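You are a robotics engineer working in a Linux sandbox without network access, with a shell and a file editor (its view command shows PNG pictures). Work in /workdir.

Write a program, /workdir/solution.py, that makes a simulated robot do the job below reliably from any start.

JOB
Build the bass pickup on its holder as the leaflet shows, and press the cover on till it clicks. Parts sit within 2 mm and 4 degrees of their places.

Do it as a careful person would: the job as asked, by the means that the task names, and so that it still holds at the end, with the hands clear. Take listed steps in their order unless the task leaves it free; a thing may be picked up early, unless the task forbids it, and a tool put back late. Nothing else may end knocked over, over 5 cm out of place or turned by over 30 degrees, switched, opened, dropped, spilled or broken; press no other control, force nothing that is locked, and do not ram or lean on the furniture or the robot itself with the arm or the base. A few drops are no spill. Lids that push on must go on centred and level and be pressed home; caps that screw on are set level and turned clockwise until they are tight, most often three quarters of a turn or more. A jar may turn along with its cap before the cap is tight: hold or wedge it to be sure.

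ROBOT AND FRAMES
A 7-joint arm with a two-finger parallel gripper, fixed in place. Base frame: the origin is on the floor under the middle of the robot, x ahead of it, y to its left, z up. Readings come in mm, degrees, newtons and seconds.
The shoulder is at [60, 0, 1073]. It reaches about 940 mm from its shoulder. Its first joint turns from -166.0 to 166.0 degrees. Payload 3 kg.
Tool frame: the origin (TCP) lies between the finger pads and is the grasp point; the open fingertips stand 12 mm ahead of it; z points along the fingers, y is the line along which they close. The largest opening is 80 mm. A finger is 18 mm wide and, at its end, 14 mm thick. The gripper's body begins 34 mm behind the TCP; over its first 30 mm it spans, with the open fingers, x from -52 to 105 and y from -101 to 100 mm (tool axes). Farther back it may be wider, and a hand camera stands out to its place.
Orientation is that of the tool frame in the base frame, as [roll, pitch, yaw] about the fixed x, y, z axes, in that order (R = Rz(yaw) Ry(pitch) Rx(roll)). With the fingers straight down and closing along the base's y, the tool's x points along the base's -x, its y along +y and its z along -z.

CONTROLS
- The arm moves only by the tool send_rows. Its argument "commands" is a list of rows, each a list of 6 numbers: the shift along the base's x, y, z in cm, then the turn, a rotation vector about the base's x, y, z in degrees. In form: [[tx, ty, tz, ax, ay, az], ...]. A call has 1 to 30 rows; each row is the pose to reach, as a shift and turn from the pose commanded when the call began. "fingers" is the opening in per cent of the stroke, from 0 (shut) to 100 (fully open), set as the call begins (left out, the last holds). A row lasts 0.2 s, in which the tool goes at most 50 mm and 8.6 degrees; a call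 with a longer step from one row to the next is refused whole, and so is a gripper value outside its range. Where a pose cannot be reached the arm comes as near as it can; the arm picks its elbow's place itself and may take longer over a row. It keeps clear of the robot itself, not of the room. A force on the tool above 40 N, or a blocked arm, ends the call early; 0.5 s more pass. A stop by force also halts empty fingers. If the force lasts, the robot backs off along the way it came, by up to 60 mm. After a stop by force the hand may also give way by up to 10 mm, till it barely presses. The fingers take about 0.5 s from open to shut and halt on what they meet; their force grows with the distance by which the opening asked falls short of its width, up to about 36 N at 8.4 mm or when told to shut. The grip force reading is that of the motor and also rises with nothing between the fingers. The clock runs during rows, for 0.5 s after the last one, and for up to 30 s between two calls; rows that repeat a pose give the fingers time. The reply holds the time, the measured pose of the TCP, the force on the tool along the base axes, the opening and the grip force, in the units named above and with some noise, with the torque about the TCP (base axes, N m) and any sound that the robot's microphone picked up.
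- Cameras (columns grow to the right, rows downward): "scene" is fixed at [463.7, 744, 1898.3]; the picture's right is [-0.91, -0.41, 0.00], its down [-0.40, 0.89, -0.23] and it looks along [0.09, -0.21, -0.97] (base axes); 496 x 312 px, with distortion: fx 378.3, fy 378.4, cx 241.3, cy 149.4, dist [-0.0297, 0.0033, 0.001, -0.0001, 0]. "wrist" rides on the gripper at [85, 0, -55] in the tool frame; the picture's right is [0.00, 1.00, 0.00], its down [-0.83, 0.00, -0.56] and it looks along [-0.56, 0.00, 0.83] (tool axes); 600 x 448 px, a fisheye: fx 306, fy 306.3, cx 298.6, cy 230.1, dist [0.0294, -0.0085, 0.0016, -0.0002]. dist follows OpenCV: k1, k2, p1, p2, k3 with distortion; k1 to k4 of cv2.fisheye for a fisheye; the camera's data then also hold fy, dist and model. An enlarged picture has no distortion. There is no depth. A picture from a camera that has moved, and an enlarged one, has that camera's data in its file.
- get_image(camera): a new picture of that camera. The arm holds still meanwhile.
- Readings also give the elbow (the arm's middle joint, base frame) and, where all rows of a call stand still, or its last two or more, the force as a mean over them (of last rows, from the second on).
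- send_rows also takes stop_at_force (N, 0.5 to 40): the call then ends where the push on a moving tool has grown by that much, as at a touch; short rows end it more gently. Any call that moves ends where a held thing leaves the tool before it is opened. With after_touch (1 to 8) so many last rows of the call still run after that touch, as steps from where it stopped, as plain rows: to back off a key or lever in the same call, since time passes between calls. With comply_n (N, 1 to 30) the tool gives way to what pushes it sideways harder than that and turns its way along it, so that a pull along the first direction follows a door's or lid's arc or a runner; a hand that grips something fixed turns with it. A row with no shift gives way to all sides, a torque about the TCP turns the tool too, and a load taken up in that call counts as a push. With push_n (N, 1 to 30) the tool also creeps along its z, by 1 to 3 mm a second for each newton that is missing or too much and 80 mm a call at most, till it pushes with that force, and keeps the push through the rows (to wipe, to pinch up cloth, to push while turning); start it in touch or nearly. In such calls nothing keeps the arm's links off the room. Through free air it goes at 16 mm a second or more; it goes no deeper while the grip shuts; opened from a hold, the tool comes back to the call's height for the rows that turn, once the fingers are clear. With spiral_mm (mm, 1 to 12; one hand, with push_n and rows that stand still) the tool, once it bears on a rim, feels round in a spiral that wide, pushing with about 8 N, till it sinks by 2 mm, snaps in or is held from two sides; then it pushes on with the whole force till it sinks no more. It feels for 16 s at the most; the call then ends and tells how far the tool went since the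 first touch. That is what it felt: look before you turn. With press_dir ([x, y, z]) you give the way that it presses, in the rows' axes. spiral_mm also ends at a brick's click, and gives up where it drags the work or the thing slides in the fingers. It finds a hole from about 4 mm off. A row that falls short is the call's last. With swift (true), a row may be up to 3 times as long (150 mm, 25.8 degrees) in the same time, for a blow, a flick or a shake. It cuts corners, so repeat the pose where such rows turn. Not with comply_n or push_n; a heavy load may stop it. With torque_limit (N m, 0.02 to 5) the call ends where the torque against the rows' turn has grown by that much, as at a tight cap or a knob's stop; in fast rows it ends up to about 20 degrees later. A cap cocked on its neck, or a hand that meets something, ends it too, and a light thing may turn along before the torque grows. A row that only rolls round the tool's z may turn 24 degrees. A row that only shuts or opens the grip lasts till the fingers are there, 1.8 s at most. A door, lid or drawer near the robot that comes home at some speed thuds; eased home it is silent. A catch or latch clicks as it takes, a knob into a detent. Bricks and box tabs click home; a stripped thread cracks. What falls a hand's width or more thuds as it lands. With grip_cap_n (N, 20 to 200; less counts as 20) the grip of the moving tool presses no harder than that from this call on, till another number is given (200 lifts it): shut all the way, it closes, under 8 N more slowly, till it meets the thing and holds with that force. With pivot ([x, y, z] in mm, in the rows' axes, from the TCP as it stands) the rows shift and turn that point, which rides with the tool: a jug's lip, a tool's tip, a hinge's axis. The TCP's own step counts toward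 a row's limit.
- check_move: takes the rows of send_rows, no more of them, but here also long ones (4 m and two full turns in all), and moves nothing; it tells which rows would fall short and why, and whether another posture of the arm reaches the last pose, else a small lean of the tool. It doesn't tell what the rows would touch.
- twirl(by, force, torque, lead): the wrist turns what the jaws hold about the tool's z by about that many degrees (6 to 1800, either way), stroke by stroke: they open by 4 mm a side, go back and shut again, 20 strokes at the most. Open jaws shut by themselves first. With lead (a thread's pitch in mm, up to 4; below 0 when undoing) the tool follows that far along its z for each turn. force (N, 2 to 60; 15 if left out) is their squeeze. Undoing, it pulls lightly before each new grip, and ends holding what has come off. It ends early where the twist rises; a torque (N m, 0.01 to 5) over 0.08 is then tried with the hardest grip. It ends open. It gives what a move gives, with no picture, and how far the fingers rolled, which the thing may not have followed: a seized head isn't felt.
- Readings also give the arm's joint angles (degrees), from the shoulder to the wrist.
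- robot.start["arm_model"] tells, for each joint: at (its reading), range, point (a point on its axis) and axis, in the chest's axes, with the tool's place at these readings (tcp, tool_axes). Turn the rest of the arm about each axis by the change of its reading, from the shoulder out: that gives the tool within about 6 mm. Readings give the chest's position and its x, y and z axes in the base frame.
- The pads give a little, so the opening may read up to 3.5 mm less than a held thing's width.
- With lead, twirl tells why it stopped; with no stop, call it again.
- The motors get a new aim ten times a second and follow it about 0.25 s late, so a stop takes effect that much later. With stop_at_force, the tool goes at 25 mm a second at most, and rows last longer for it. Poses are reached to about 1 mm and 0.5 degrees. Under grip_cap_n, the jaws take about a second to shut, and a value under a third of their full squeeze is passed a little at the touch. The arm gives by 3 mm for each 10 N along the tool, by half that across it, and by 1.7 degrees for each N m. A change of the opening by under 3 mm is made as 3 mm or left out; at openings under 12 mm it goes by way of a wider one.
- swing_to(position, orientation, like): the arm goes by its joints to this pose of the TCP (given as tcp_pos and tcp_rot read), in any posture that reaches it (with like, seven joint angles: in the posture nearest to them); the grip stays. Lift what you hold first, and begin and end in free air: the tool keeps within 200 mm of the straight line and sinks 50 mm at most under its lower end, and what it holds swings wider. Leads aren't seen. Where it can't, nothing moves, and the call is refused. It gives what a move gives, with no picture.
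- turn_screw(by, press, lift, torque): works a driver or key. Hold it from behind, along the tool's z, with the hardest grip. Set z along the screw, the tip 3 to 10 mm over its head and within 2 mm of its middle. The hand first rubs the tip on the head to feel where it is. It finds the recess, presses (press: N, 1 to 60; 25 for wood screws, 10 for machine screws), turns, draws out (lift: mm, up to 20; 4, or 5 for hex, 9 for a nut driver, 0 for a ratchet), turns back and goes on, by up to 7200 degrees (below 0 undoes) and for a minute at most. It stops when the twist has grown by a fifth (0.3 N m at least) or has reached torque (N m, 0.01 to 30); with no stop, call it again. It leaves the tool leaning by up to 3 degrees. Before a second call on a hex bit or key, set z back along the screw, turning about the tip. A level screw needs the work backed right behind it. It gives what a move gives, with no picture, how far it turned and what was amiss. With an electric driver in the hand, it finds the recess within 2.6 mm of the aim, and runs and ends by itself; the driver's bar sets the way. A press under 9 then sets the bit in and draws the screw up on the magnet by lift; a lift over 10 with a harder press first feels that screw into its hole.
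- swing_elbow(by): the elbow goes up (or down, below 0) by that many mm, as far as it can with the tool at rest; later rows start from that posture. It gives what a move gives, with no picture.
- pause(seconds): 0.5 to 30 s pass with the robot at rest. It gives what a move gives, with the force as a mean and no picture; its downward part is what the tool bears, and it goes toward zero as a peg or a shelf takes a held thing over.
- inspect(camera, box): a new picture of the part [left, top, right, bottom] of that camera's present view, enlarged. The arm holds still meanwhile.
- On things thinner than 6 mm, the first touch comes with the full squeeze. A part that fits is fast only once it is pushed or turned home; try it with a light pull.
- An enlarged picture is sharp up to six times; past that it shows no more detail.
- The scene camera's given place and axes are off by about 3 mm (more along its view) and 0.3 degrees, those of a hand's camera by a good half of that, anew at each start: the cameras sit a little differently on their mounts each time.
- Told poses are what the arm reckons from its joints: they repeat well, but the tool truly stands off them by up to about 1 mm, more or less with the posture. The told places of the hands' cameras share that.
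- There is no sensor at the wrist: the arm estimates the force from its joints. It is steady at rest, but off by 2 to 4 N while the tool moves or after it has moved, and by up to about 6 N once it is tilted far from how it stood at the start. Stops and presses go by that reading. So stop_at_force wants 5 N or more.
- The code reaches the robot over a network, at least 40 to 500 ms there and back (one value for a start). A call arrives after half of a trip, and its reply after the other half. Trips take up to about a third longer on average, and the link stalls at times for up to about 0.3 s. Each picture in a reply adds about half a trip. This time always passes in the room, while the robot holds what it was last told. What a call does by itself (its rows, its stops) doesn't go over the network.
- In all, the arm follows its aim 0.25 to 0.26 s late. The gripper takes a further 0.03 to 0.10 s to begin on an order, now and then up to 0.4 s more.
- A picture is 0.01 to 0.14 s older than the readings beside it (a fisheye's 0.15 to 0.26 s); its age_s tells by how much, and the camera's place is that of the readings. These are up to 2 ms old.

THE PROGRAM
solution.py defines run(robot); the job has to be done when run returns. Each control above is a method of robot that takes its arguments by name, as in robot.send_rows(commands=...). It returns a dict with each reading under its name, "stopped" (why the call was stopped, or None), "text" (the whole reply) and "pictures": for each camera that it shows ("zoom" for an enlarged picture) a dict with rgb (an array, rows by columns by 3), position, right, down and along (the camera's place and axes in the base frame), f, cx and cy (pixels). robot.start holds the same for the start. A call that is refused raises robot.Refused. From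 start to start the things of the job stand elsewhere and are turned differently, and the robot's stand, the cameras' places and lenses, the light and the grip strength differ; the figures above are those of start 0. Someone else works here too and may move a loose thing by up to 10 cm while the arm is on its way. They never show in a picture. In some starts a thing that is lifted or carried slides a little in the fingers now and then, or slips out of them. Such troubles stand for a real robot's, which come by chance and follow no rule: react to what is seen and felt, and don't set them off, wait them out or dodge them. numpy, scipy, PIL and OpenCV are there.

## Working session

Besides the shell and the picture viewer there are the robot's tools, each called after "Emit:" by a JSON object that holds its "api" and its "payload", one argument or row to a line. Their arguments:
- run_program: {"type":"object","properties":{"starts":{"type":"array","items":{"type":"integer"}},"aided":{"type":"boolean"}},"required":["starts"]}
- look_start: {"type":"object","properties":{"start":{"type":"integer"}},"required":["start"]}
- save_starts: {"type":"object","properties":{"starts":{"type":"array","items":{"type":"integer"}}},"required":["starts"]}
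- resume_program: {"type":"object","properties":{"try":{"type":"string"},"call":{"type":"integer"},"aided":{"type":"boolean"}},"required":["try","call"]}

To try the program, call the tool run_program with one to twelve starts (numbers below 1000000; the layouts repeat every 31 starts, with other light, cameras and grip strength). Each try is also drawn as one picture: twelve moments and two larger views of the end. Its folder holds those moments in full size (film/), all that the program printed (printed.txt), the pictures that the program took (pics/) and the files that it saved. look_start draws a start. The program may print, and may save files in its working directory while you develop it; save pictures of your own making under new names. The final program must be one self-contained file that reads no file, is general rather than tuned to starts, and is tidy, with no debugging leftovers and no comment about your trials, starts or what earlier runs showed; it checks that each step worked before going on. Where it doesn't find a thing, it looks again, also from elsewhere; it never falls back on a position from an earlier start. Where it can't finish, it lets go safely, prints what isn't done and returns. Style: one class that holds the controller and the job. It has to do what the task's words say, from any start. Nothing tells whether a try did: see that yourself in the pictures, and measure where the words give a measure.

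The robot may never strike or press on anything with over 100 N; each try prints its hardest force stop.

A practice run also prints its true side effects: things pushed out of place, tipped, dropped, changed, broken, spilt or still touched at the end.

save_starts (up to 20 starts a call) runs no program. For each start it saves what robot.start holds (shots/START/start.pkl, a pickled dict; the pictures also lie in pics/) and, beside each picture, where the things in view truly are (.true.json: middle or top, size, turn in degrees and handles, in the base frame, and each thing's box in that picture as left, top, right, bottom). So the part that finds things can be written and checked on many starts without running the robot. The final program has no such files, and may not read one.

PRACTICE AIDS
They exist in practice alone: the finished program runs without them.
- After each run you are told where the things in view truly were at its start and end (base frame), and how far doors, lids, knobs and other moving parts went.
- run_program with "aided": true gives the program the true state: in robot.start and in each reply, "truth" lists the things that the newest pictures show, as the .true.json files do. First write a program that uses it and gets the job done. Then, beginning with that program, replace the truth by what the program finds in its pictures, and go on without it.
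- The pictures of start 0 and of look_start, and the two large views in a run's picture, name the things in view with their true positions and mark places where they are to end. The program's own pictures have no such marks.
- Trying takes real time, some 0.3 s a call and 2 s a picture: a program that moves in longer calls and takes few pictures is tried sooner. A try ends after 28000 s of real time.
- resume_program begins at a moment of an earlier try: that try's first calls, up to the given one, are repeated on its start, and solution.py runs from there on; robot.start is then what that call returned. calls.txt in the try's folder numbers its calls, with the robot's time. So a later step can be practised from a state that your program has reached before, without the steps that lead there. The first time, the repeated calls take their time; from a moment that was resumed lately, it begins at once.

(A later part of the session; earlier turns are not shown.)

```bash
cd /workdir; cat > tmp/mont.py <<'E'
import pickle,json,cv2,numpy as np,os,sys
S=list(range(20,39))+[44]
for cam in ['scene']:
  for g in range(2):
    ims=[]
    for s in S[g*12:g*12+12]:
        d=pickle.load(open(f'shots/{s}/start.pkl','rb'))
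        im=d['pictures'][cam]['rgb'][:,:,::-1].copy()
        im=cv2.resize(im,(496,312)) if cam=='scene' else cv2.resize(im,(496,370))
        cv2.putText(im,str(s),(5,25),0,0.9,(0,255,255),2)
        ims.append(im)
    ims+= [ims[0]*0]*12
    cv2.imwrite(f'tmp/m_{cam}{g+2}.png',np.vstack([np.hstack(ims[i*3:i*3+3]) for i in range(4)]))
for s in list(range(10,39))+[44]:
    d=pickle.load(open(f'shots/{s}/start.pkl','rb'))
    p=d['pictures']['scene']
    print(s,d['tcp_pos'],p['position'],p['along'],p['f'])
    T={}
    for c in ['scene','wrist']:
        f=f'shots/{s}/pics/000_{c}.true.json'
        if os.path.exists(f):
            for t in json.load(open(f))['things']:
                if 'size' not in t: print('   ??',t); continue
                T[(t['name'],tuple(t['centre']))]=t
    for t in T.values(): print('    ',t['name'],[int(v) for v in t['centre']],t['yaw'],t['tilt'], t['size'] if 'hold' in t['name'] else '')
E
python3 tmp/mont.py
```

```text
10 [250.1, 501.0, 1172.5] [ 155.8  268.2 1814.1] [ 0.3762  0.099  -0.9212] 417.5
   ?? {'name': 'blue bar clamp pad', 'centre': [341.0, 404.0, 747.0], 'moves': 'slides', 'axis': [0.0, 1.0, 0.0], 'now': -0.0, 'shut_open': [0.0, 25.0], 'box': [206, 230, 213, 240]}
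   ?? {'name': 'blue bar clamp pad', 'centre': [341.0, 404.0, 747.0], 'moves': 'slides', 'axis': [0.0, 1.0, 0.0], 'now': -0.0, 'shut_open': [0.0, 25.0], 'box': [233, 149, 244, 164]}
     pickup baseplate [571, 236, 908] -168.0 0 
     bar magnet [415, 173, 919] 52.0 18 
     wound coil [476, 572, 907] 87.0 0 
     pole piece [579, 370, 909] -158.0 0 
     pole piece [605, 335, 909] -73.0 0 
     pole piece [490, 484, 909] -7.0 0 
     pole piece [568, 340, 909] -104.0 0 
     pickup cover [402, 343, 912] 72.0 0 
     fret spacing card [499, 698, 902] -152.0 0 
11 [300.0, 257.0, 1194.2] [-133.2  771.6 1521.4] [ 0.7603 -0.3294 -0.5598] 417.5
     pickup baseplate [326, 449, 925] 136.0 0 
     bar magnet [434, 588, 903] -68.0 0 
     wound coil [680, 437, 907] -26.0 0 
     pole piece [442, 390, 909] 17.0 0 
     pole piece [593, 450, 909] 142.0 0 
     pole piece [614, 377, 909] 112.0 0 
     pole piece [558, 568, 909] 124.0 0 
     pickup cover [759, 543, 912] 119.0 0 
     leaflet [505, 258, 1033] 180.0 0 
     pickup parts board [350, 499, 908] 178.0 0 
12 [57.2, 386.0, 1221.2] [ 351.3  846.6 1948.4] [ 0.1068 -0.2268 -0.9681] 399.0
     pickup baseplate [309, 614, 925] -90.0 0 
     bar magnet [549, 572, 911] 78.0 21 
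     wound coil [579, 577, 907] -70.0 0 
     pole piece [415, 448, 909] 93.0 0 
     pole piece [343, 437, 909] -8.0 0 
     pickup cover [679, 556, 912] 128.0 0 
     pickup parts board [292, 579, 908] -180.0 0 
13 [192.0, 362.6, 1228.2] [ 450.7  979.  1855.9] [-0.0335 -0.3547 -0.9344] 417.5
14 [316.8, 358.7, 1252.7] [ 510.7  867.  1856.4] [-0.1487 -0.224  -0.9632] 381.0
     pickup baseplate [270, 673, 925] -93.0 0 
     bar magnet [251, 528, 915] -80.0 23 
     wound coil [535, 540, 907] 79.0 0 
     pole piece [392, 714, 909] 74.0 0 
     pole piece [460, 681, 909] -82.0 0 
     pole piece [462, 531, 909] -180.0 0 
     pole piece [324, 700, 909] -116.0 0 
     pickup cover [577, 656, 912] 102.0 0 
     leaflet [405, 358, 1033] 180.0 0 
     pickup parts board [250, 639, 908] 177.0 0 
15 [534.8, -129.0, 1200.0] [1260.8  210.4 1693.5] [-0.6856  0.0673 -0.7248] 393.7
   ?? {'name': 'outer handscrew handle', 'centre': [720.0, -50.0, 926.0], 'handles': [[698.0, -52.0, 925.0]], 'moves': 'turns', 'axis': [-1.0, -0.1, -0.01], 'pivot': [753.0, -47.0, 926.0], 'now': -0.0, 'shut_open': [0.0, 360.0], 'box': [100, 197, 113, 284]}
   ?? {'name': 'handscrew jaw', 'centre': [783.0, -103.0, 925.0], 'moves': 'turns', 'axis': [-0.01, 0.0, 1.0], 'pivot': [776.0, -118.0, 924.0], 'now': -0.0, 'shut_open': [-12.0, 38.0], 'box': [26, 227, 124, 263]}
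   ?? {'name': 'outer handscrew handle', 'centre': [720.0, -50.0, 926.0], 'handles': [[698.0, -52.0, 925.0]], 'moves': 'turns', 'axis': [-1.0, -0.1, -0.01], 'pivot': [753.0, -47.0, 926.0], 'now': -0.0, 'shut_open': [0.0, 360.0], 'box': [343, 222, 365, 288]}
   ?? {'name': 'handscrew jaw', 'centre': [783.0, -103.0, 925.0], 'moves': 'turns', 'axis': [-0.01, 0.0, 1.0], 'pivot': [776.0, -118.0, 924.0], 'now': -0.0, 'shut_open': [-12.0, 38.0], 'box': [239, 261, 380, 317]}
     pickup baseplate [501, 473, 925] -131.0 0 
     bar magnet [632, 269, 903] -135.0 0 
     wound coil [634, 231, 907] -157.0 0 
     pole piece [747, 272, 909] 34.0 0 
     pole piece [593, 456, 909] -40.0 0 
     pole piece [711, 263, 909] 32.0 0 
     pole piece [567, 302, 909] 152.0 0 
     pickup cover [791, 230, 912] -135.0 0 
     blue masking tape roll [792, -87, 971] 135.0 0 
     leaflet [398, 179, 1033] 135.0 0 
     wooden handscrew clamp [835, -104, 925] 72.0 0 
     steel hook rule [863, -262, 907] 25.0 0 
16 [420.8, 313.2, 1213.1] [ 543.8  801.9 1823.7] [-0.228  -0.2127 -0.9501] 385.4
   ?? {'name': 'outer handscrew handle', 'centre': [745.0, 373.0, 926.0], 'handles': [[731.0, 357.0, 925.0]], 'moves': 'turns', 'axis': [-0.64, -0.77, -0.01], 'pivot': [766.0, 399.0, 926.0], 'now': -0.0, 'shut_open': [0.0, 360.0], 'box': [44, 186, 58, 280]}
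   ?? {'name': 'outer handscrew handle', 'centre': [745.0, 373.0, 926.0], 'handles': [[731.0, 357.0, 925.0]], 'moves': 'turns', 'axis': [-0.64, -0.77, -0.01], 'pivot': [766.0, 399.0, 926.0], 'now': -0.0, 'shut_open': [0.0, 360.0], 'box': [312, 297, 365, 331]}
     pickup baseplate [201, 595, 925] 85.0 0 
     bar magnet [194, 504, 920] -9.0 0 
     wound coil [579, 505, 907] 169.0 0 
     pole piece [335, 605, 909] 176.0 0 
     pole piece [503, 443, 909] 89.0 0 
     pole piece [446, 624, 909] -10.0 0 
     pole piece [274, 474, 909] -163.0 0 
     pickup cover [530, 587, 912] -12.0 0 
     leaflet [366, 319, 1033] -180.0 0 
     pickup parts board [207, 569, 908] -178.0 0 
17 [218.6, 350.2, 1216.7] [ 200.6  238.  1858.3] [ 0.0573  0.3411 -0.9383] 395.1
     pickup baseplate [522, 524, 917] 134.0 9 
     bar magnet [515, 311, 903] -137.0 0 
     wound coil [157, 596, 907] -41.0 0 
     pole piece [387, 584, 909] -46.0 0 
     pole piece [450, 545, 909] -119.0 0 
     pole piece [440, 594, 909] 159.0 0 
     pole piece [470, 430, 909] -72.0 0 
     pickup cover [308, 612, 912] -6.0 0 
     pickup parts board [511, 391, 908] -45.0 0 
18 [108.5, 366.8, 1193.7] [  50.9  302.9 1868.1] [ 0.1963  0.2123 -0.9573] 402.3
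     pickup baseplate [321, 367, 918] 169.0 14 
     bar magnet [350, 629, 903] 161.0 0 
     wound coil [88, 609, 907] 155.0 0 
     pole piece [416, 458, 909] 49.0 0 
     pole piece [301, 679, 909] 83.0 0 
     pole piece [457, 524, 909] -147.0 0 
     pickup cover [237, 671, 912] 137.0 0 
     pickup parts board [431, 373, 908] -42.0 0 
19 [369.2, 314.3, 1154.3] [ 686.7  837.8 1821. ] [-0.3192 -0.1549 -0.9349] 375.9
     pickup baseplate [302, 622, 925] -91.0 0 
     bar magnet [523, 696, 903] 95.0 0 
     wound coil [615, 669, 907] 87.0 0 
     pole piece [560, 486, 909] -178.0 0 
     pole piece [329, 716, 909] -143.0 0 
     pole piece [575, 570, 909] -62.0 0 
     pole piece [453, 564, 909] -146.0 0 
     pickup cover [527, 595, 912] 101.0 0 
     leaflet [398, 357, 1033] -179.0 0 
     pickup parts board [284, 587, 908] 179.0 0 
20 [446.3, 0.1, 1182.5] [   1.8  769.  1633.8] [ 0.6071 -0.3939 -0.6902] 417.5
     pickup baseplate [569, 404, 915] 20.0 9 
     bar magnet [334, 426, 920] -142.0 0 
     wound coil [631, 420, 907] -106.0 0 
     pole piece [692, 498, 909] 132.0 0 
     pole piece [462, 460, 909] -151.0 0 
     pole piece [424, 409, 909] -114.0 0 
     pole piece [424, 443, 905] -92.0 90 
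     pickup cover [699, 567, 912] 19.0 0 
     leaflet [505, 258, 1033] 180.0 0 
21 [331.8, 415.7, 1159.5] [ 628.3  775.  1820.6] [-0.1761 -0.2777 -0.9444] 417.5
     pickup baseplate [343, 456, 925] 83.0 0 
     bar magnet [429, 553, 903] -66.0 0 
     wound coil [601, 414, 907] -94.0 0 
     pole piece [625, 350, 909] -46.0 0 
     pole piece [437, 410, 909] -31.0 0 
     pole piece [367, 322, 909] -178.0 0 
     pole piece [479, 565, 909] -84.0 0 
     pickup cover [590, 524, 912] -106.0 0 
     pickup parts board [329, 480, 908] 174.0 0 
     leaflet [455, 208, 1033] 180.0 0 
22 [435.3, -24.4, 1226.6] [ 356.6  149.9 1880.1] [ 0.0816  0.2293 -0.9699] 417.5
     pickup baseplate [543, 184, 923] -25.0 13 
     bar magnet [614, 364, 903] 39.0 0 
     wound coil [516, 454, 907] 18.0 0 
     pole piece [378, 528, 909] 13.0 0 
     pole piece [321, 379, 909] -26.0 0 
     pole piece [397, 431, 909] -125.0 0 
     pole piece [438, 461, 909] 35.0 0 
     pickup cover [327, 569, 912] -110.0 0 
23 [17.8, 399.7, 1220.0] [ 212.9  274.5 1899. ] [ 0.2311  0.1795 -0.9562] 406.3
     pickup baseplate [421, 335, 913] -106.0 5 
     bar magnet [582, 364, 903] 67.0 0 
     wound coil [420, 547, 907] -172.0 0 
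     pole piece [388, 459, 909] -84.0 0 
     pickup cover [547, 601, 912] 95.0 0 
24 [389.5, 336.6, 1233.0] [  78.8  355.9 1814.9] [ 0.3568  0.0063 -0.9342] 384.7
     pickup baseplate [533, 268, 913] 38.0 17 
     bar magnet [322, 465, 903] -146.0 0 
     wound coil [296, 405, 907] 145.0 0 
     pole piece [373, 330, 909] 108.0 0 
     pole piece [518, 504, 909] -124.0 0 
     pole piece [465, 482, 909] 18.0 0 
     pole piece [380, 537, 909] 22.0 0 
     pickup cover [273, 545, 912] 113.0 0 
     pickup parts board [516, 331, 908] -52.0 0 
     leaflet [592, 599, 1033] -45.0 0 
25 [75.1, 424.5, 1155.4] [ -99.8  915.1 1736.5] [ 0.6241 -0.2797 -0.7296] 417.5
     pickup baseplate [333, 647, 925] -90.0 0 
     bar magnet [269, 600, 912] 154.0 17 
     wound coil [693, 619, 907] -19.0 0 
     pole piece [285, 690, 918] 91.0 0 
     pole piece [393, 550, 909] 2.0 0 
     pole piece [415, 701, 909] -129.0 0 
     pole piece [569, 508, 909] 81.0 0 
     pickup cover [670, 527, 912] -146.0 0 
     pickup parts board [315, 612, 908] -180.0 0 
     leaflet [452, 353, 1033] 179.0 0 
26 [400.0, 92.7, 1175.4] [1185.7  835.8 1529.3] [-0.7525 -0.3469 -0.5599] 417.5
     pickup baseplate [543, 548, 911] 33.0 5 
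     bar magnet [617, 423, 903] 11.0 0 
     wound coil [738, 410, 907] 154.0 0 
     pole piece [450, 357, 909] -14.0 0 
     pole piece [375, 503, 918] 127.0 0 
     pole piece [534, 348, 909] 159.0 0 
     pole piece [597, 386, 909] 119.0 0 
     pickup cover [692, 550, 912] -96.0 0 
     leaflet [510, 208, 1033] 180.0 0 
     pickup parts board [366, 456, 908] 178.0 0 
27 [399.4, 212.8, 1210.1] [ 533.4  777.4 1844.6] [ 0.0253 -0.235  -0.9717] 392.2
     pickup baseplate [584, 430, 908] 179.0 0 
     bar magnet [313, 420, 906] -57.0 90 
     wound coil [729, 490, 907] 102.0 0 
     pole piece [399, 379, 909] -126.0 0 
     pole piece [381, 554, 918] 92.0 0 
     pole piece [403, 597, 905] 117.0 90 
     pole piece [597, 531, 909] 143.0 0 
     pickup cover [768, 596, 912] 145.0 0 
     leaflet [505, 258, 1033] 180.0 0 
     pickup parts board [356, 531, 908] -172.0 0 
28 [-16.3, 484.6, 1250.3] [ 260.7  905.9 1941.4] [ 0.2151 -0.275  -0.9371] 417.5
     pickup baseplate [440, 680, 910] -169.0 6 
     bar magnet [375, 528, 906] 87.0 90 
     wound coil [625, 548, 907] -22.0 0 
     pickup cover [605, 704, 912] 38.0 0 
29 [479.3, -5.4, 1169.2] [ -42.4  919.4 1498.6] [ 0.6881 -0.514  -0.5122] 417.5
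     pickup baseplate [537, 570, 908] -33.0 0 
     bar magnet [401, 483, 919] -169.0 31 
     wound coil [668, 381, 907] -116.0 0 
     pole piece [569, 410, 909] -123.0 0 
     pole piece [402, 336, 909] 97.0 0 
     pole piece [510, 350, 909] 66.0 0 
     pickup cover [670, 544, 912] -52.0 0 
     leaflet [505, 208, 1033] 180.0 0 
30 [473.3, 241.3, 1232.5] [ 574.3  857.5 1852.2] [-0.1599 -0.242  -0.957 ] 402.0
     pickup baseplate [349, 650, 921] -143.0 9 
     bar magnet [479, 705, 903] 18.0 0 
     wound coil [489, 525, 907] -140.0 0 
     pole piece [626, 502, 909] -89.0 0 
     pole piece [381, 562, 909] -108.0 0 
     pole piece [593, 479, 909] 78.0 0 
     pole piece [560, 619, 909] 100.0 0 
     pickup cover [674, 622, 912] 28.0 0 
     leaflet [456, 356, 1033] -179.0 0 
31 [272.5, 255.9, 1221.8] [ 482.3  793.  1888.4] [ 0.0826 -0.2586 -0.9624] 384.0
     pickup baseplate [411, 430, 925] -70.0 0 
     bar magnet [650, 438, 903] -113.0 0 
     wound coil [713, 399, 907] -5.0 0 
     pole piece [546, 416, 909] 153.0 0 
     pole piece [566, 560, 915] -12.0 0 
     pole piece [479, 411, 909] 117.0 0 
     pole piece [470, 560, 909] -60.0 0 
     pickup cover [720, 517, 912] 18.0 0 
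     leaflet [555, 258, 1033] 180.0 0 
     pickup parts board [415, 512, 908] 180.0 0 
32 [474.8, -188.0, 1196.1] [ 467.3  647.2 1536.4] [ 0.3639 -0.7056 -0.6081] 417.5
     pickup baseplate [640, 168, 925] -4.0 0 
     bar magnet [718, 121, 903] 47.0 0 
     wound coil [762, 94, 907] -104.0 0 
     pole piece [593, -8, 909] -99.0 0 
     pole piece [602, 47, 909] 61.0 0 
     pole piece [619, 25, 909] 66.0 0 
     pole piece [679, -14, 909] -52.0 0 
     pickup cover [779, -94, 912] 146.0 0 
     leaflet [542, -162, 1033] 138.0 0 
     pickup parts board [578, 142, 908] 130.0 0 
33 [329.3, 261.5, 1214.7] [ 284.5  750.5 1828.6] [ 0.2649 -0.2756 -0.924 ] 417.2
     pickup baseplate [460, 558, 920] 162.0 3 
     bar magnet [499, 375, 903] -131.0 0 
     wound coil [515, 569, 907] -73.0 0 
     pole piece [665, 516, 909] 55.0 0 
     pole piece [580, 534, 909] 158.0 0 
     pole piece [378, 442, 918] 156.0 0 
     pole piece [377, 335, 909] -69.0 0 
     pickup cover [665, 424, 912] -90.0 0 
     leaflet [501, 209, 1033] -178.0 0 
     pickup parts board [376, 471, 908] 171.0 0 
34 [460.7, 167.9, 1227.1] [ 617.1  712.5 1880.3] [-0.2061 -0.1792 -0.962 ] 382.1
     pickup baseplate [311, 563, 919] 24.0 13 
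     bar magnet [492, 537, 903] -175.0 0 
     wound coil [622, 491, 907] -22.0 0 
     pole piece [616, 403, 909] -10.0 0 
     pole piece [558, 438, 909] -63.0 0 
     pole piece [413, 328, 909] 111.0 0 
     pole piece [472, 343, 909] 115.0 0 
     pickup cover [722, 366, 912] 172.0 0 
     leaflet [455, 208, 1033] 180.0 0 
35 [320.5, 243.0, 1231.5] [ 567.2  751.  1873.4] [ 0.011  -0.2568 -0.9664] 417.5
     pickup baseplate [566, 382, 911] 145.0 3 
     bar magnet [589, 539, 903] -176.0 0 
     wound coil [764, 368, 907] -97.0 0 
     pole piece [373, 475, 918] 96.0 0 
     pole piece [472, 415, 909] -9.0 0 
     pole piece [355, 531, 918] -108.0 0 
     pole piece [477, 512, 909] -145.0 0 
     pickup cover [728, 460, 912] -161.0 0 
     leaflet [505, 208, 1033] 180.0 0 
     pickup parts board [372, 427, 908] 177.0 0 
36 [479.5, 269.0, 1207.6] [ 553.3  830.2 1803.7] [-0.1234 -0.3165 -0.9406] 378.1
   ?? {'name': 'outer handscrew handle', 'centre': [745.0, 373.0, 926.0], 'handles': [[731.0, 356.0, 925.0]], 'moves': 'turns', 'axis': [-0.64, -0.77, -0.01], 'pivot': [766.0, 399.0, 926.0], 'now': -0.0, 'shut_open': [0.0, 360.0], 'box': [75, 113, 119, 193]}
   ?? {'name': 'outer handscrew handle', 'centre': [745.0, 373.0, 926.0], 'handles': [[731.0, 356.0, 925.0]], 'moves': 'turns', 'axis': [-0.64, -0.77, -0.01], 'pivot': [766.0, 399.0, 926.0], 'now': -0.0, 'shut_open': [0.0, 360.0], 'box': [335, 270, 392, 311]}
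     pickup baseplate [298, 472, 908] -46.0 0 
     bar magnet [203, 567, 920] 138.0 0 
     wound coil [617, 458, 907] 143.0 0 
     pole piece [442, 513, 909] 172.0 0 
     pole piece [411, 429, 909] 146.0 0 
     pole piece [485, 569, 909] -21.0 0 
     pole piece [410, 613, 909] 126.0 0 
     pickup cover [592, 556, 912] -34.0 0 
     leaflet [351, 301, 1033] 180.0 0 
     blue masking tape roll [822, 398, 971] 180.0 0 
37 [193.7, 444.6, 1223.5] [ 444.6  946.8 1851.2] [-0.0012 -0.3096 -0.9509] 417.5
     pickup baseplate [279, 672, 925] -83.0 0 
     bar magnet [507, 542, 903] 144.0 0 
     wound coil [618, 543, 907] 142.0 0 
     pole piece [374, 706, 909] -65.0 0 
     pole piece [411, 687, 905] 1.0 90 
     pole piece [261, 520, 909] -137.0 0 
     pole piece [361, 555, 909] -153.0 0 
     pickup cover [599, 690, 912] 138.0 0 
     leaflet [405, 358, 1033] 180.0 0 
     pickup parts board [266, 635, 908] -173.0 0 
38 [403.0, 77.4, 1167.3] [1160.8  681.3 1506.3] [-0.8075 -0.209  -0.5517] 417.5
     pickup baseplate [649, 469, 922] 80.0 0 
     bar magnet [407, 533, 903] -123.0 0 
     wound coil [626, 453, 907] -132.0 0 
     pole piece [291, 438, 918] -19.0 0 
     pole piece [548, 563, 909] 162.0 0 
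     pole piece [419, 351, 909] -175.0 0 
     pole piece [395, 331, 909] 3.0 0 
     pickup cover [500, 360, 912] 167.0 0 
     leaflet [455, 208, 1033] 180.0 0 
44 [399.5, 194.4, 1245.7] [ 424.7  874.  1876.5] [ 0.0118 -0.2136 -0.9769] 411.0
```

View /workdir/tmp/m_scene2.png

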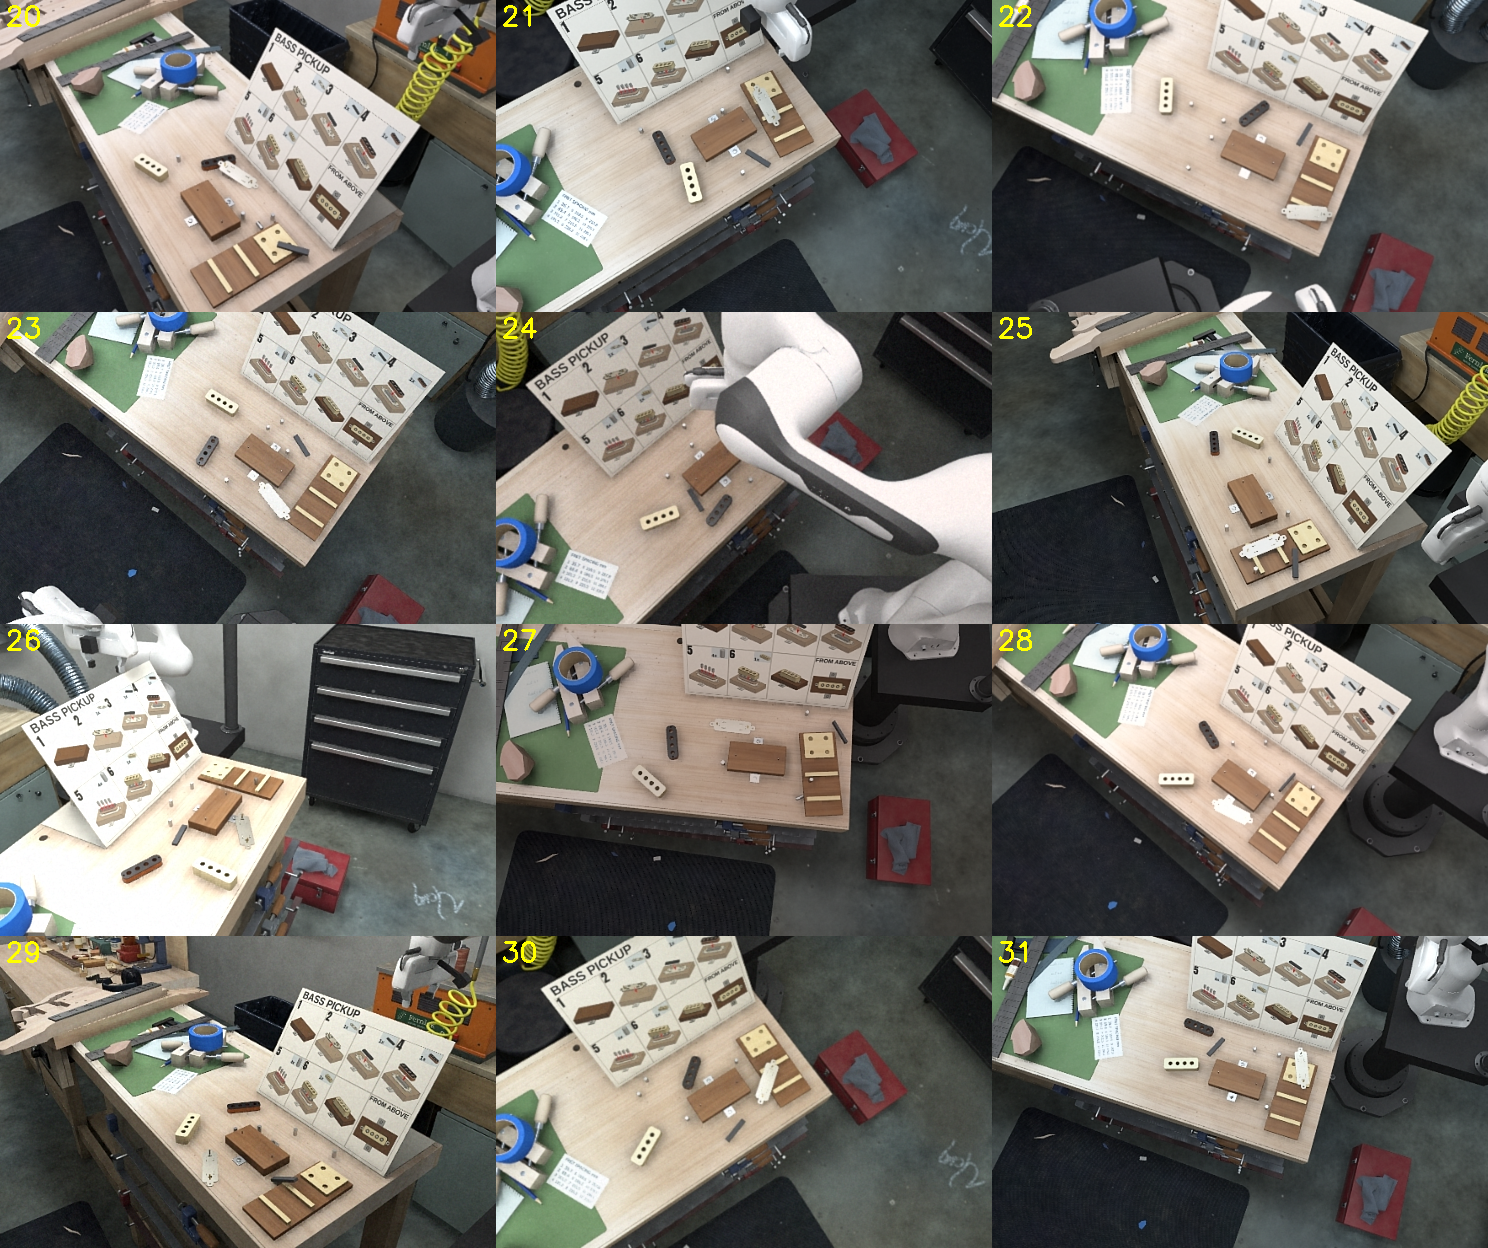

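```bash
cd /workdir; cat > solution.py <<'E'
import os, sys, numpy as np
def run(robot):
    print(os.getcwd(), os.listdir('.'), sys.version, os.path.exists('/workdir/tmp'), os.cpu_count())
    print([a for a in dir(robot) if not a.startswith('_')])
    for box in [[240,15,440,215],[250,20,350,100],[310,50,410,130],[240,80,340,160],[300,120,410,215],[350,80,440,170],[210,140,350,270],[160,90,290,190]]:
        r=robot.inspect(camera='scene',box=box)
        p=r['pictures']['zoom']
        print({k:(v if k!='rgb' else v.shape) for k,v in p.items()})
    print(r['text'])
    print(r.get('truth'))
E
```

```text
(no output)
```

Emit:
{"api": "run_program", "payload": {
  "starts": [4],
  "aided": true
}}

```text
start 4: the program ran to its end; ended at 1 s after 8 calls; force stops 0; side effects: none; picture: runs/004_start4/film.png
truly, at the start (base frame, mm): pickup baseplate middle [566.0, 381.0, 911.0], turned 145.0 degrees; bar magnet middle [589.0, 539.0, 903.0], turned -176.0 degrees; wound coil middle [764.0, 367.0, 907.0], turned -97.0 degrees; pole piece middle [374.0, 475.0, 918.0], turned 96.0 degrees; pole piece middle [472.0, 414.0, 909.0], turned -9.0 degrees; pole piece middle [355.0, 531.0, 918.0], turned -108.0 degrees; pickup cover middle [728.0, 459.0, 912.0], turned -161.0 degrees; pickup parts board middle [372.0, 427.0, 908.0], turned 177.0 degrees
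truly, at the end (base frame, mm): pickup baseplate middle [566.0, 381.0, 911.0], turned 145.0 degrees; bar magnet middle [589.0, 539.0, 903.0], turned -176.0 degrees; wound coil middle [764.0, 367.0, 907.0], turned -97.0 degrees; pole piece middle [374.0, 475.0, 918.0], turned 96.0 degrees; pole piece middle [472.0, 414.0, 909.0], turned -9.0 degrees; pole piece middle [355.0, 531.0, 918.0], turned -108.0 degrees; pickup cover middle [728.0, 459.0, 912.0], turned -161.0 degrees; pickup parts board middle [372.0, 427.0, 908.0], turned 177.0 degrees
': 0.036, 'rgb': (312, 496, 3)}
{'position': array([ 215.4,  781.5, 1893. ]), 'right': array([-0.6804, -0.7329,  0.    ]), 'down': array([-0.6338,  0.5884, -0.5021]), 'along': array([ 0.3679, -0.3416, -0.8648]), 'f': 1622.1, 'cx': 58.1, 'cy': 270.5, 'age_s': 0.043, 'rgb': (312, 496, 3)}
{'position': array([ 215.4,  781.5, 1893. ]), 'right': array([-0.6804, -0.7329,  0.    ]), 'down': array([-0.6338,  0.5884, -0.5021]), 'along': array([ 0.3679, -0.3416, -0.8648]), 'f': 1363.5, 'cx': -125.0, 'cy': 96.5, 'age_s': 0.049, 'rgb': (312, 496, 3)}
{'position': array([ 215.4,  781.5, 1893. ]), 'right': array([-0.6804, -0.7329,  0.    ]), 'down': array([-0.6338,  0.5884, -0.5021]), 'along': array([ 0.3679, -0.3416, -0.8648]), 'f': 1434.7, 'cx': -283.4, 'cy': 240.7, 'age_s': 0.023, 'rgb': (312, 496, 3)}
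{'position': array([ 215.4,  781.5, 1893. ]), 'right': array([-0.6804, -0.7329,  0.    ]), 'down': array([-0.6338,  0.5884, -0.5021]), 'along': array([ 0.3679, -0.3416, -0.8648]), 'f': 997.6, 'cx': 155.0, 'cy': 22.6, 'age_s': 0.029, 'rgb': (312, 496, 3)}
{'position': array([ 215.4,  781.5, 1893. ]), 'right': array([-0.6804, -0.7329,  0.    ]), 'down': array([-0.6338,  0.5884, -0.5021]), 'along': array([ 0.3679, -0.3416, -0.8648]), 'f': 1299.1, 'cx': 298.8, 'cy': 185.0, 'age_s': 0.036, 'rgb': (312, 496, 3)}
3.11 times; it has an f, cx and cy of its own
[{'name': 'pickup baseplate', 'centre': [566.0, 381.0, 911.0], 'size': [116.0, 33.0, 16.0], 'yaw': 145.0, 'tilt': 3, 'foot_top_z': [900.0, 922.0]}, {'name': 'bar magnet', 'centre': [589.0, 539.0, 903.0], 'size': [64.0, 12.0, 6.0], 'yaw': -176.0, 'tilt': 0, 'foot_top_z': [900.0, 906.0]}, {'name': 'wound coil', 'centre': [764.0, 367.0, 907.0], 'size': [86.0, 25.0, 14.0], 'yaw': -97.0, 'tilt': 0, 'foot_top_z': [900.0, 914.0]}, {'name': 'pole piece', 'centre': [374.0, 475.0, 918.0], 'size': [10.0, 10.0, 19.0], 'yaw': 96.0, 'tilt': 0, 'foot_top_z': [909.0, 928.0]}, {'name': 'pole piece', 'centre': [472.0, 414.0, 909.0], 'size': [10.0, 10.0, 19.0], 'yaw': -9.0, 'tilt': 0, 'foot_top_z': [900.0, 919.0]}, {'name': 'pole piece', 'centre': [355.0, 531.0, 918.0], 'size': [10.0, 10.0, 19.0], 'yaw': -108.0, 'tilt': 0, 'foot_top_z': [909.0, 928.0]}, {'name': 'pickup cover', 'centre': [728.0, 459.0, 912.0], 'size': [92.0, 31.0, 23.0], 'yaw': -161.0, 'tilt': 0, 'foot_top_z': [900.0, 923.0]}, {'name': 'pickup parts board', 'centre': [372.0, 427.0, 908.0], 'size': [90.0, 210.0, 17.0], 'yaw': 177.0, 'tilt': 0, 'foot_top_z': [900.0, 917.0]}]
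```

```bash
cd /workdir; ls -R runs/004_start4; head -c 1500 runs/004_start4/printed.txt; cat runs/004_start4/calls.txt; cat > tmp/mk.py <<'E'
import sys,cv2,numpy as np
# mk.py out ncols scale files...
out=sys.argv[1]; nc=int(sys.argv[2]); sc=float(sys.argv[3])
ims=[]
for f in sys.argv[4:]:
    im=cv2.imread(f); im=cv2.resize(im,None,fx=sc,fy=sc,interpolation=cv2.INTER_CUBIC if sc>1 else cv2.INTER_AREA)
    cv2.putText(im,f.split('/')[-1][:-4],(3,14),0,0.5,(0,0,255),1)
    ims.append(im)
H=max(i.shape[0] for i in ims);W=max(i.shape[1] for i in ims)
ims=[cv2.copyMakeBorder(i,0,H-i.shape[0],0,W-i.shape[1],0) for i in ims]
while len(ims)%nc: ims.append(ims[0]*0)
cv2.imwrite(out,np.vstack([np.hstack(ims[i:i+nc]) for i in range(0,len(ims),nc)]))
E
python3 tmp/mk.py tmp/a.png 2 1.5 runs/004_start4/pics/*zoom*.png
```

```text
runs/004_start4:
calls.txt
film
film.png
pics
printed.txt
solution.py

runs/004_start4/film:
00_0s.png
01_0s.png
02_0s.png
03_0s.png
04_0s.png
05_0s.png
06_1s.png
07_1s.png
08_1s.png
09_1s.png
10_1s.png
11_1s.png

runs/004_start4/pics:
000_scene.json
000_scene.png
000_wrist.json
000_wrist.png
001_zoom.json
001_zoom.png
002_zoom.json
002_zoom.png
003_zoom.json
003_zoom.png
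004_zoom.json
004_zoom.png
005_zoom.json
005_zoom.png
006_zoom.json
006_zoom.png
007_zoom.json
007_zoom.png
008_zoom.json
008_zoom.png
/workdir/runs/004_start4 ['.link', 'solution.py', 'printed.txt', 'pics'] 3.13.15 (main, Aug  5 2026, 12:25:43) [GCC 15.3.0] True 2
['Refused', 'start']
{'position': array([ 215.4,  781.5, 1893. ]), 'right': array([-0.6804, -0.7329,  0.    ]), 'down': array([-0.6338,  0.5884, -0.5021]), 'along': array([ 0.3679, -0.3416, -0.8648]), 'f': 644.6, 'cx': 93.9, 'cy': 209.7, 'age_s': 0.047, 'rgb': (312, 496, 3)}
{'position': array([ 215.4,  781.5, 1893. ]), 'right': array([-0.6804, -0.7329,  0.    ]), 'down': array([-0.6338,  0.5884, -0.5021]), 'along': array([ 0.3679, -0.3416, -0.8648]), 'f': 1611.9, 'cx': 20.2, 'cy': 502.3, 'age_s': 0.03, 'rgb': (312, 496, 3)}
{'position': array([ 215.4,  781.5, 1893. ]), 'right': array([-0.6804, -0.7329,  0.    ]), 'down': array([-0.6338,  0.5884, -0.5021]), 'along': array([ 0.3679, -0.3416, -0.8648]), 'f': 1611.9, 'cx': -212.8, 'cy': 386.5, 'age_s': 0.036, 'rgb': (312, 496, 3)}
{'position': array([ 215.4,  781.5, 1893. ]), 'right': array([-0.6804, -0.7329,  0.    ]), 'down': array([-0.6338,  0.5884, -0.5021]), 'along': array([ 0.3679, -0.3416, -0.8648]), 'f': 1622.1, 'cx': 58.1, 'cy': 270.5, 'age_s': 0.043, 'rgb': (312, 496, 3)}
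{'position': array([ 215.4,  781.5, 1893. ]), 'right': array([-0.6804, -0.7329,  0.    ]), 'down': array([-0.6338,  0.5884, -0.5021]), 'along': array([ 0.3679, -0.3416, -0.8648]), 'f': 1363.5, 'cx': -125.0, 'cy': 96.5, 'age_s': 0.049, 'rgb': (312, 496, 3)}
{'position': array([ 215.4,  781.5, 1893. ]), 'right': array([-0.681 0.1 s inspect
2 0.2 s inspect
3 0.4 s inspect
4 0.5 s inspect
5 0.6 s inspect
6 0.8 s inspect
7 0.9 s inspect
8 1.1 s inspect
```

View /workdir/tmp/a.png

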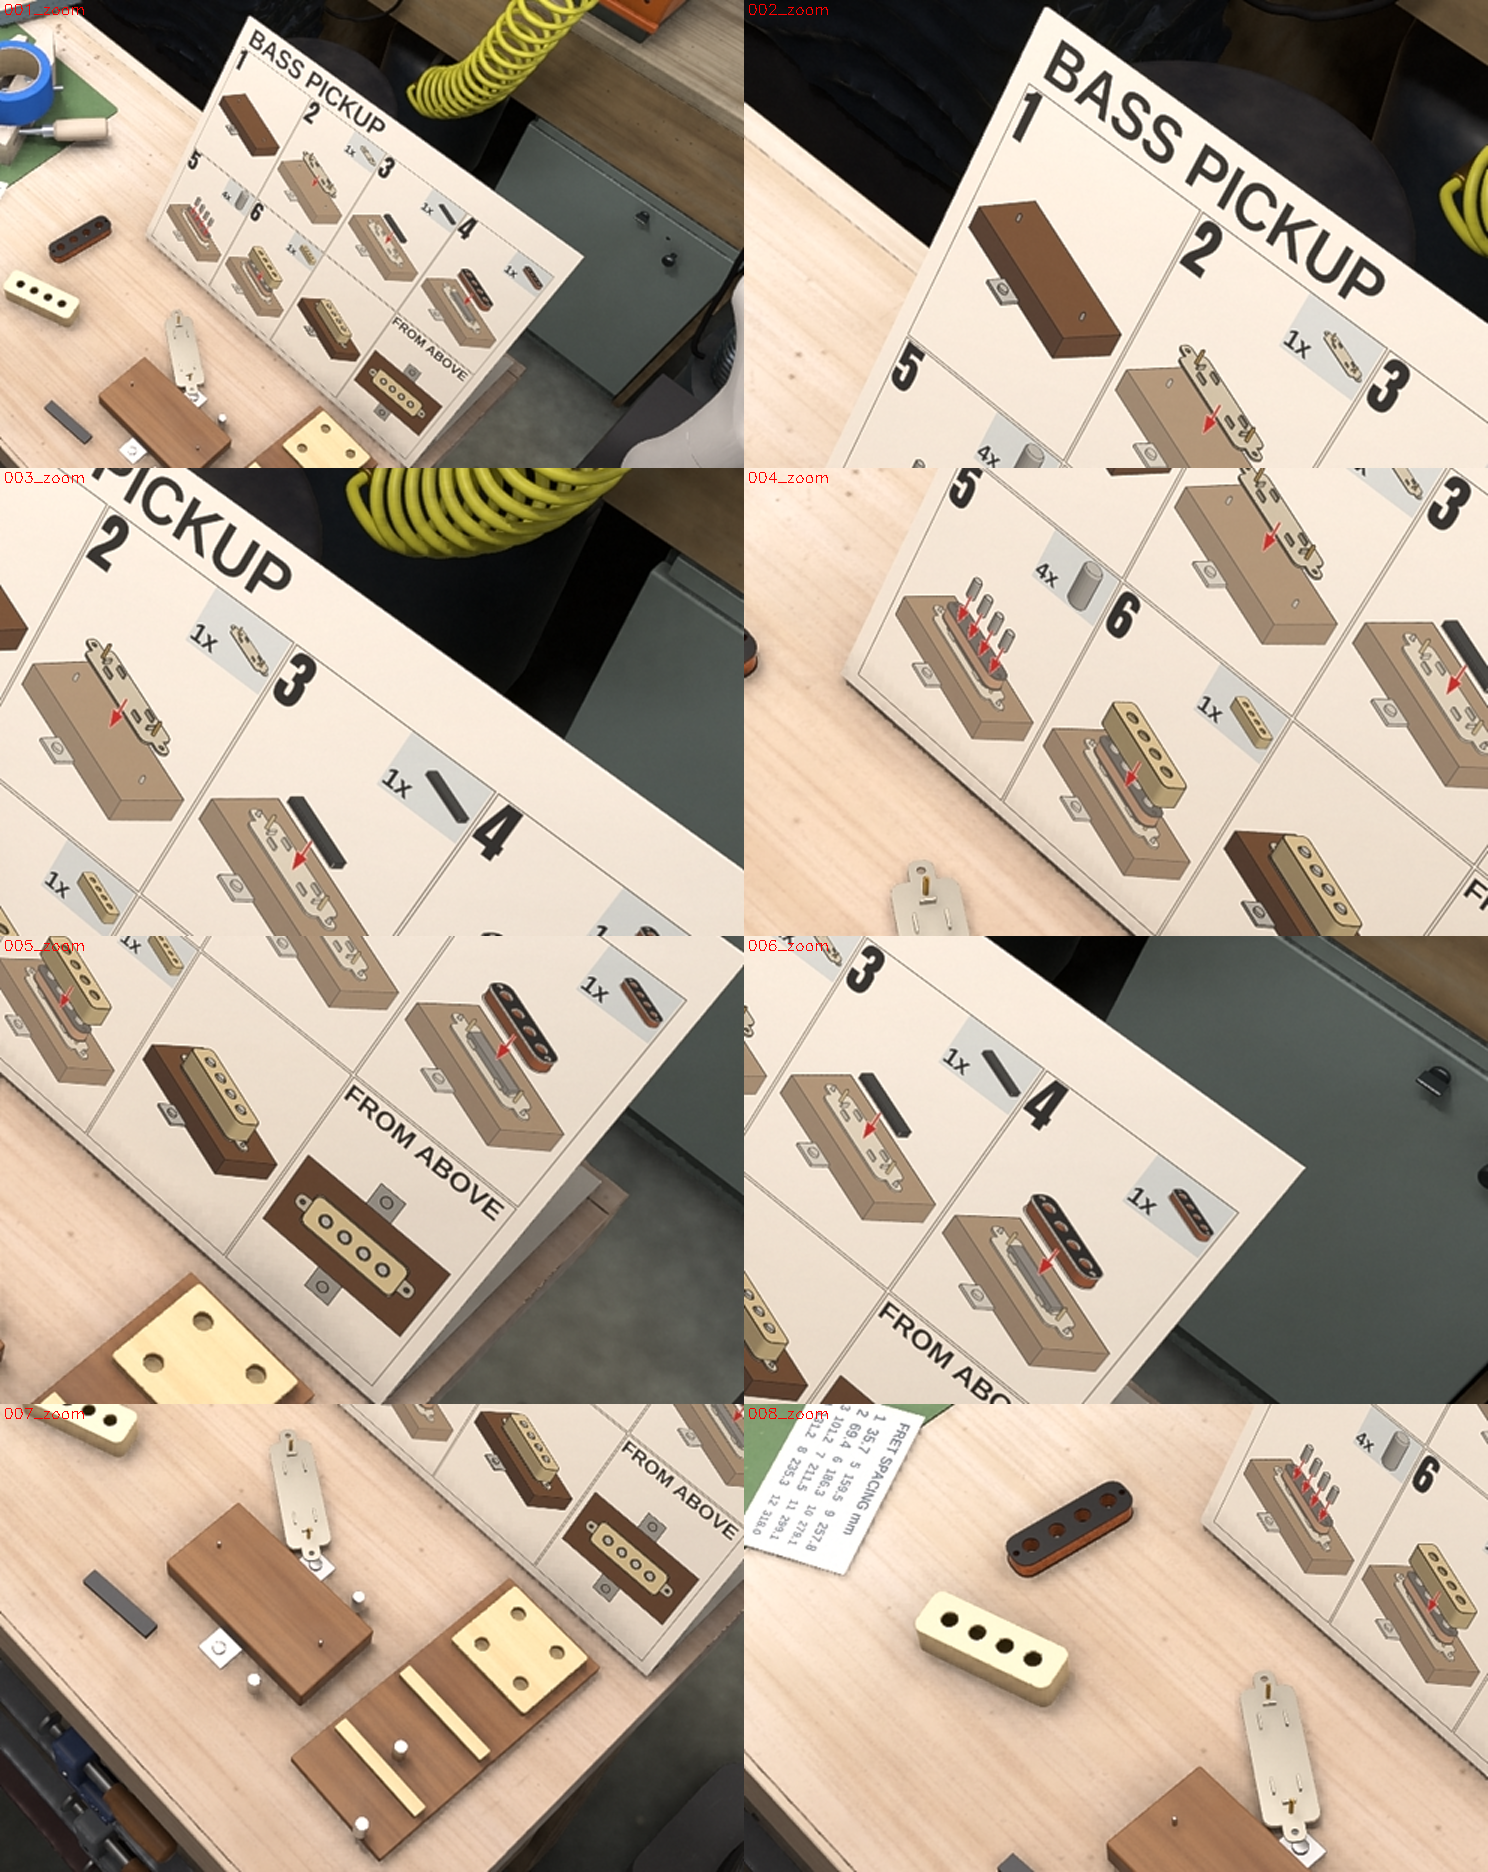

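```bash
cd /workdir; cat > tmp/dev.py <<'E'
import numpy as np, time, pickle
from scipy.spatial.transform import Rotation as Rot
def rot_of(r): return Rot.from_euler('xyz',r['tcp_rot'],degrees=True).as_matrix()
def down(yaw,pitch=0,roll=0):
    # tool x points to heading yaw; pitch about tool y
    R=Rot.from_euler('z',yaw,degrees=True).as_matrix()@np.diag([1.,-1,-1])
    return R@Rot.from_euler('yx',[pitch,roll],degrees=True).as_matrix()
class Dev:
    def __init__(s,robot):
        s.r=robot; s.last=robot.start; s.p=np.array(s.last['tcp_pos']); s.R=rot_of(s.last); s.log=[]
    def go(s,p,R=None,step=45,**kw):
        p=np.array(p,float); R=s.R if R is None else R
        d=p-s.p; rv=Rot.from_matrix(R@s.R.T).as_rotvec(degrees=True)
        n=int(max(1,np.ceil(np.linalg.norm(d)/step),np.ceil(np.linalg.norm(rv)/8)))
        rows=[[*(d*k/n/10),*(rv*k/n)] for k in range(1,n+1)]
        t=time.time()
        s.last=s.r.send_rows(commands=[[float(v) for v in r] for r in rows],**kw)
        s.p=p; s.R=R
        l=s.last
        print('go',p.round(1),'->',l['tcp_pos'],l['tcp_rot'],l['force'],l['grip_width'],l['stopped'],l['joint angles'],list(l.get('pictures',{})),round(time.time()-t,1))
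        return s.last
    def zoom(s,P,half,name):
        # zoom on world point P; half = half width in wrist px
        c=s.cam()
        v=np.array(P)-c[0]; v=c[1].T@v
        th=np.arctan2(np.hypot(v[0],v[1]),v[2]); td=th*(1+0.0294*th**2-0.0085*th**4)
        u=np.array([298.6,230.1])+306*td*v[:2]/np.hypot(v[0],v[1])
        box=[u[0]-half,u[1]-half*.747,u[0]+half,u[1]+half*.747]
        t=time.time()
        r=s.r.inspect(camera='wrist',box=[int(round(b)) for b in box])
        z=r['pictures']['zoom']; print(name,np.round(box),{k:(v if k!='rgb' else v.shape) for k,v in z.items()},round(time.time()-t,1))
        s.log.append((name,z,{k:r.get(k) for k in ['tcp_pos','tcp_rot','truth','grip_width']})); pickle.dump(s.log,open('log.pkl','wb'))
        return z
    def cam(s):
        R=rot_of(s.last); p=np.array(s.last['tcp_pos'])
        C=np.array([[0,1,0],[-.827,0,-.562],[-.562,0,.827]]).T
        return p+R@np.array([85,0,-55.]),R@C
    def view(s,P,yaw,dist,pitch=0,off=0):
        R=down(yaw,pitch); a=np.radians(34.2+off); d=R@np.array([-np.sin(a),0,np.cos(a)])
        return np.array(P)-d*dist-R@np.array([85,0,-55.]),R
E
cat > solution.py <<'E'
import sys; sys.path.insert(0,'/workdir/tmp')
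from dev import *
def run(robot):
    d=Dev(robot)
    r=d.go([430,330,1200],down(180)); print(r['text']); print(r.keys())
    r=robot.get_image(camera='wrist'); print(r['text'])
    for name,P in [('plate',[571,236,905]),('holder',[490,300,925]),('cover',[402,343,915]),('coil',[476,572,910]),('pole',[490,484,910]),('mag',[415,173,919])]:
        for yaw,off in [(180,-20),(150,-20),(220,-10)]:
            p,R=d.view(P,yaw,175,0,off)
            d.go(p,R)
            d.zoom(P,{'pole':50,'holder':150}.get(name,120),name)
    r=robot.get_image(camera='wrist')
E
```

```text
(no output)
```

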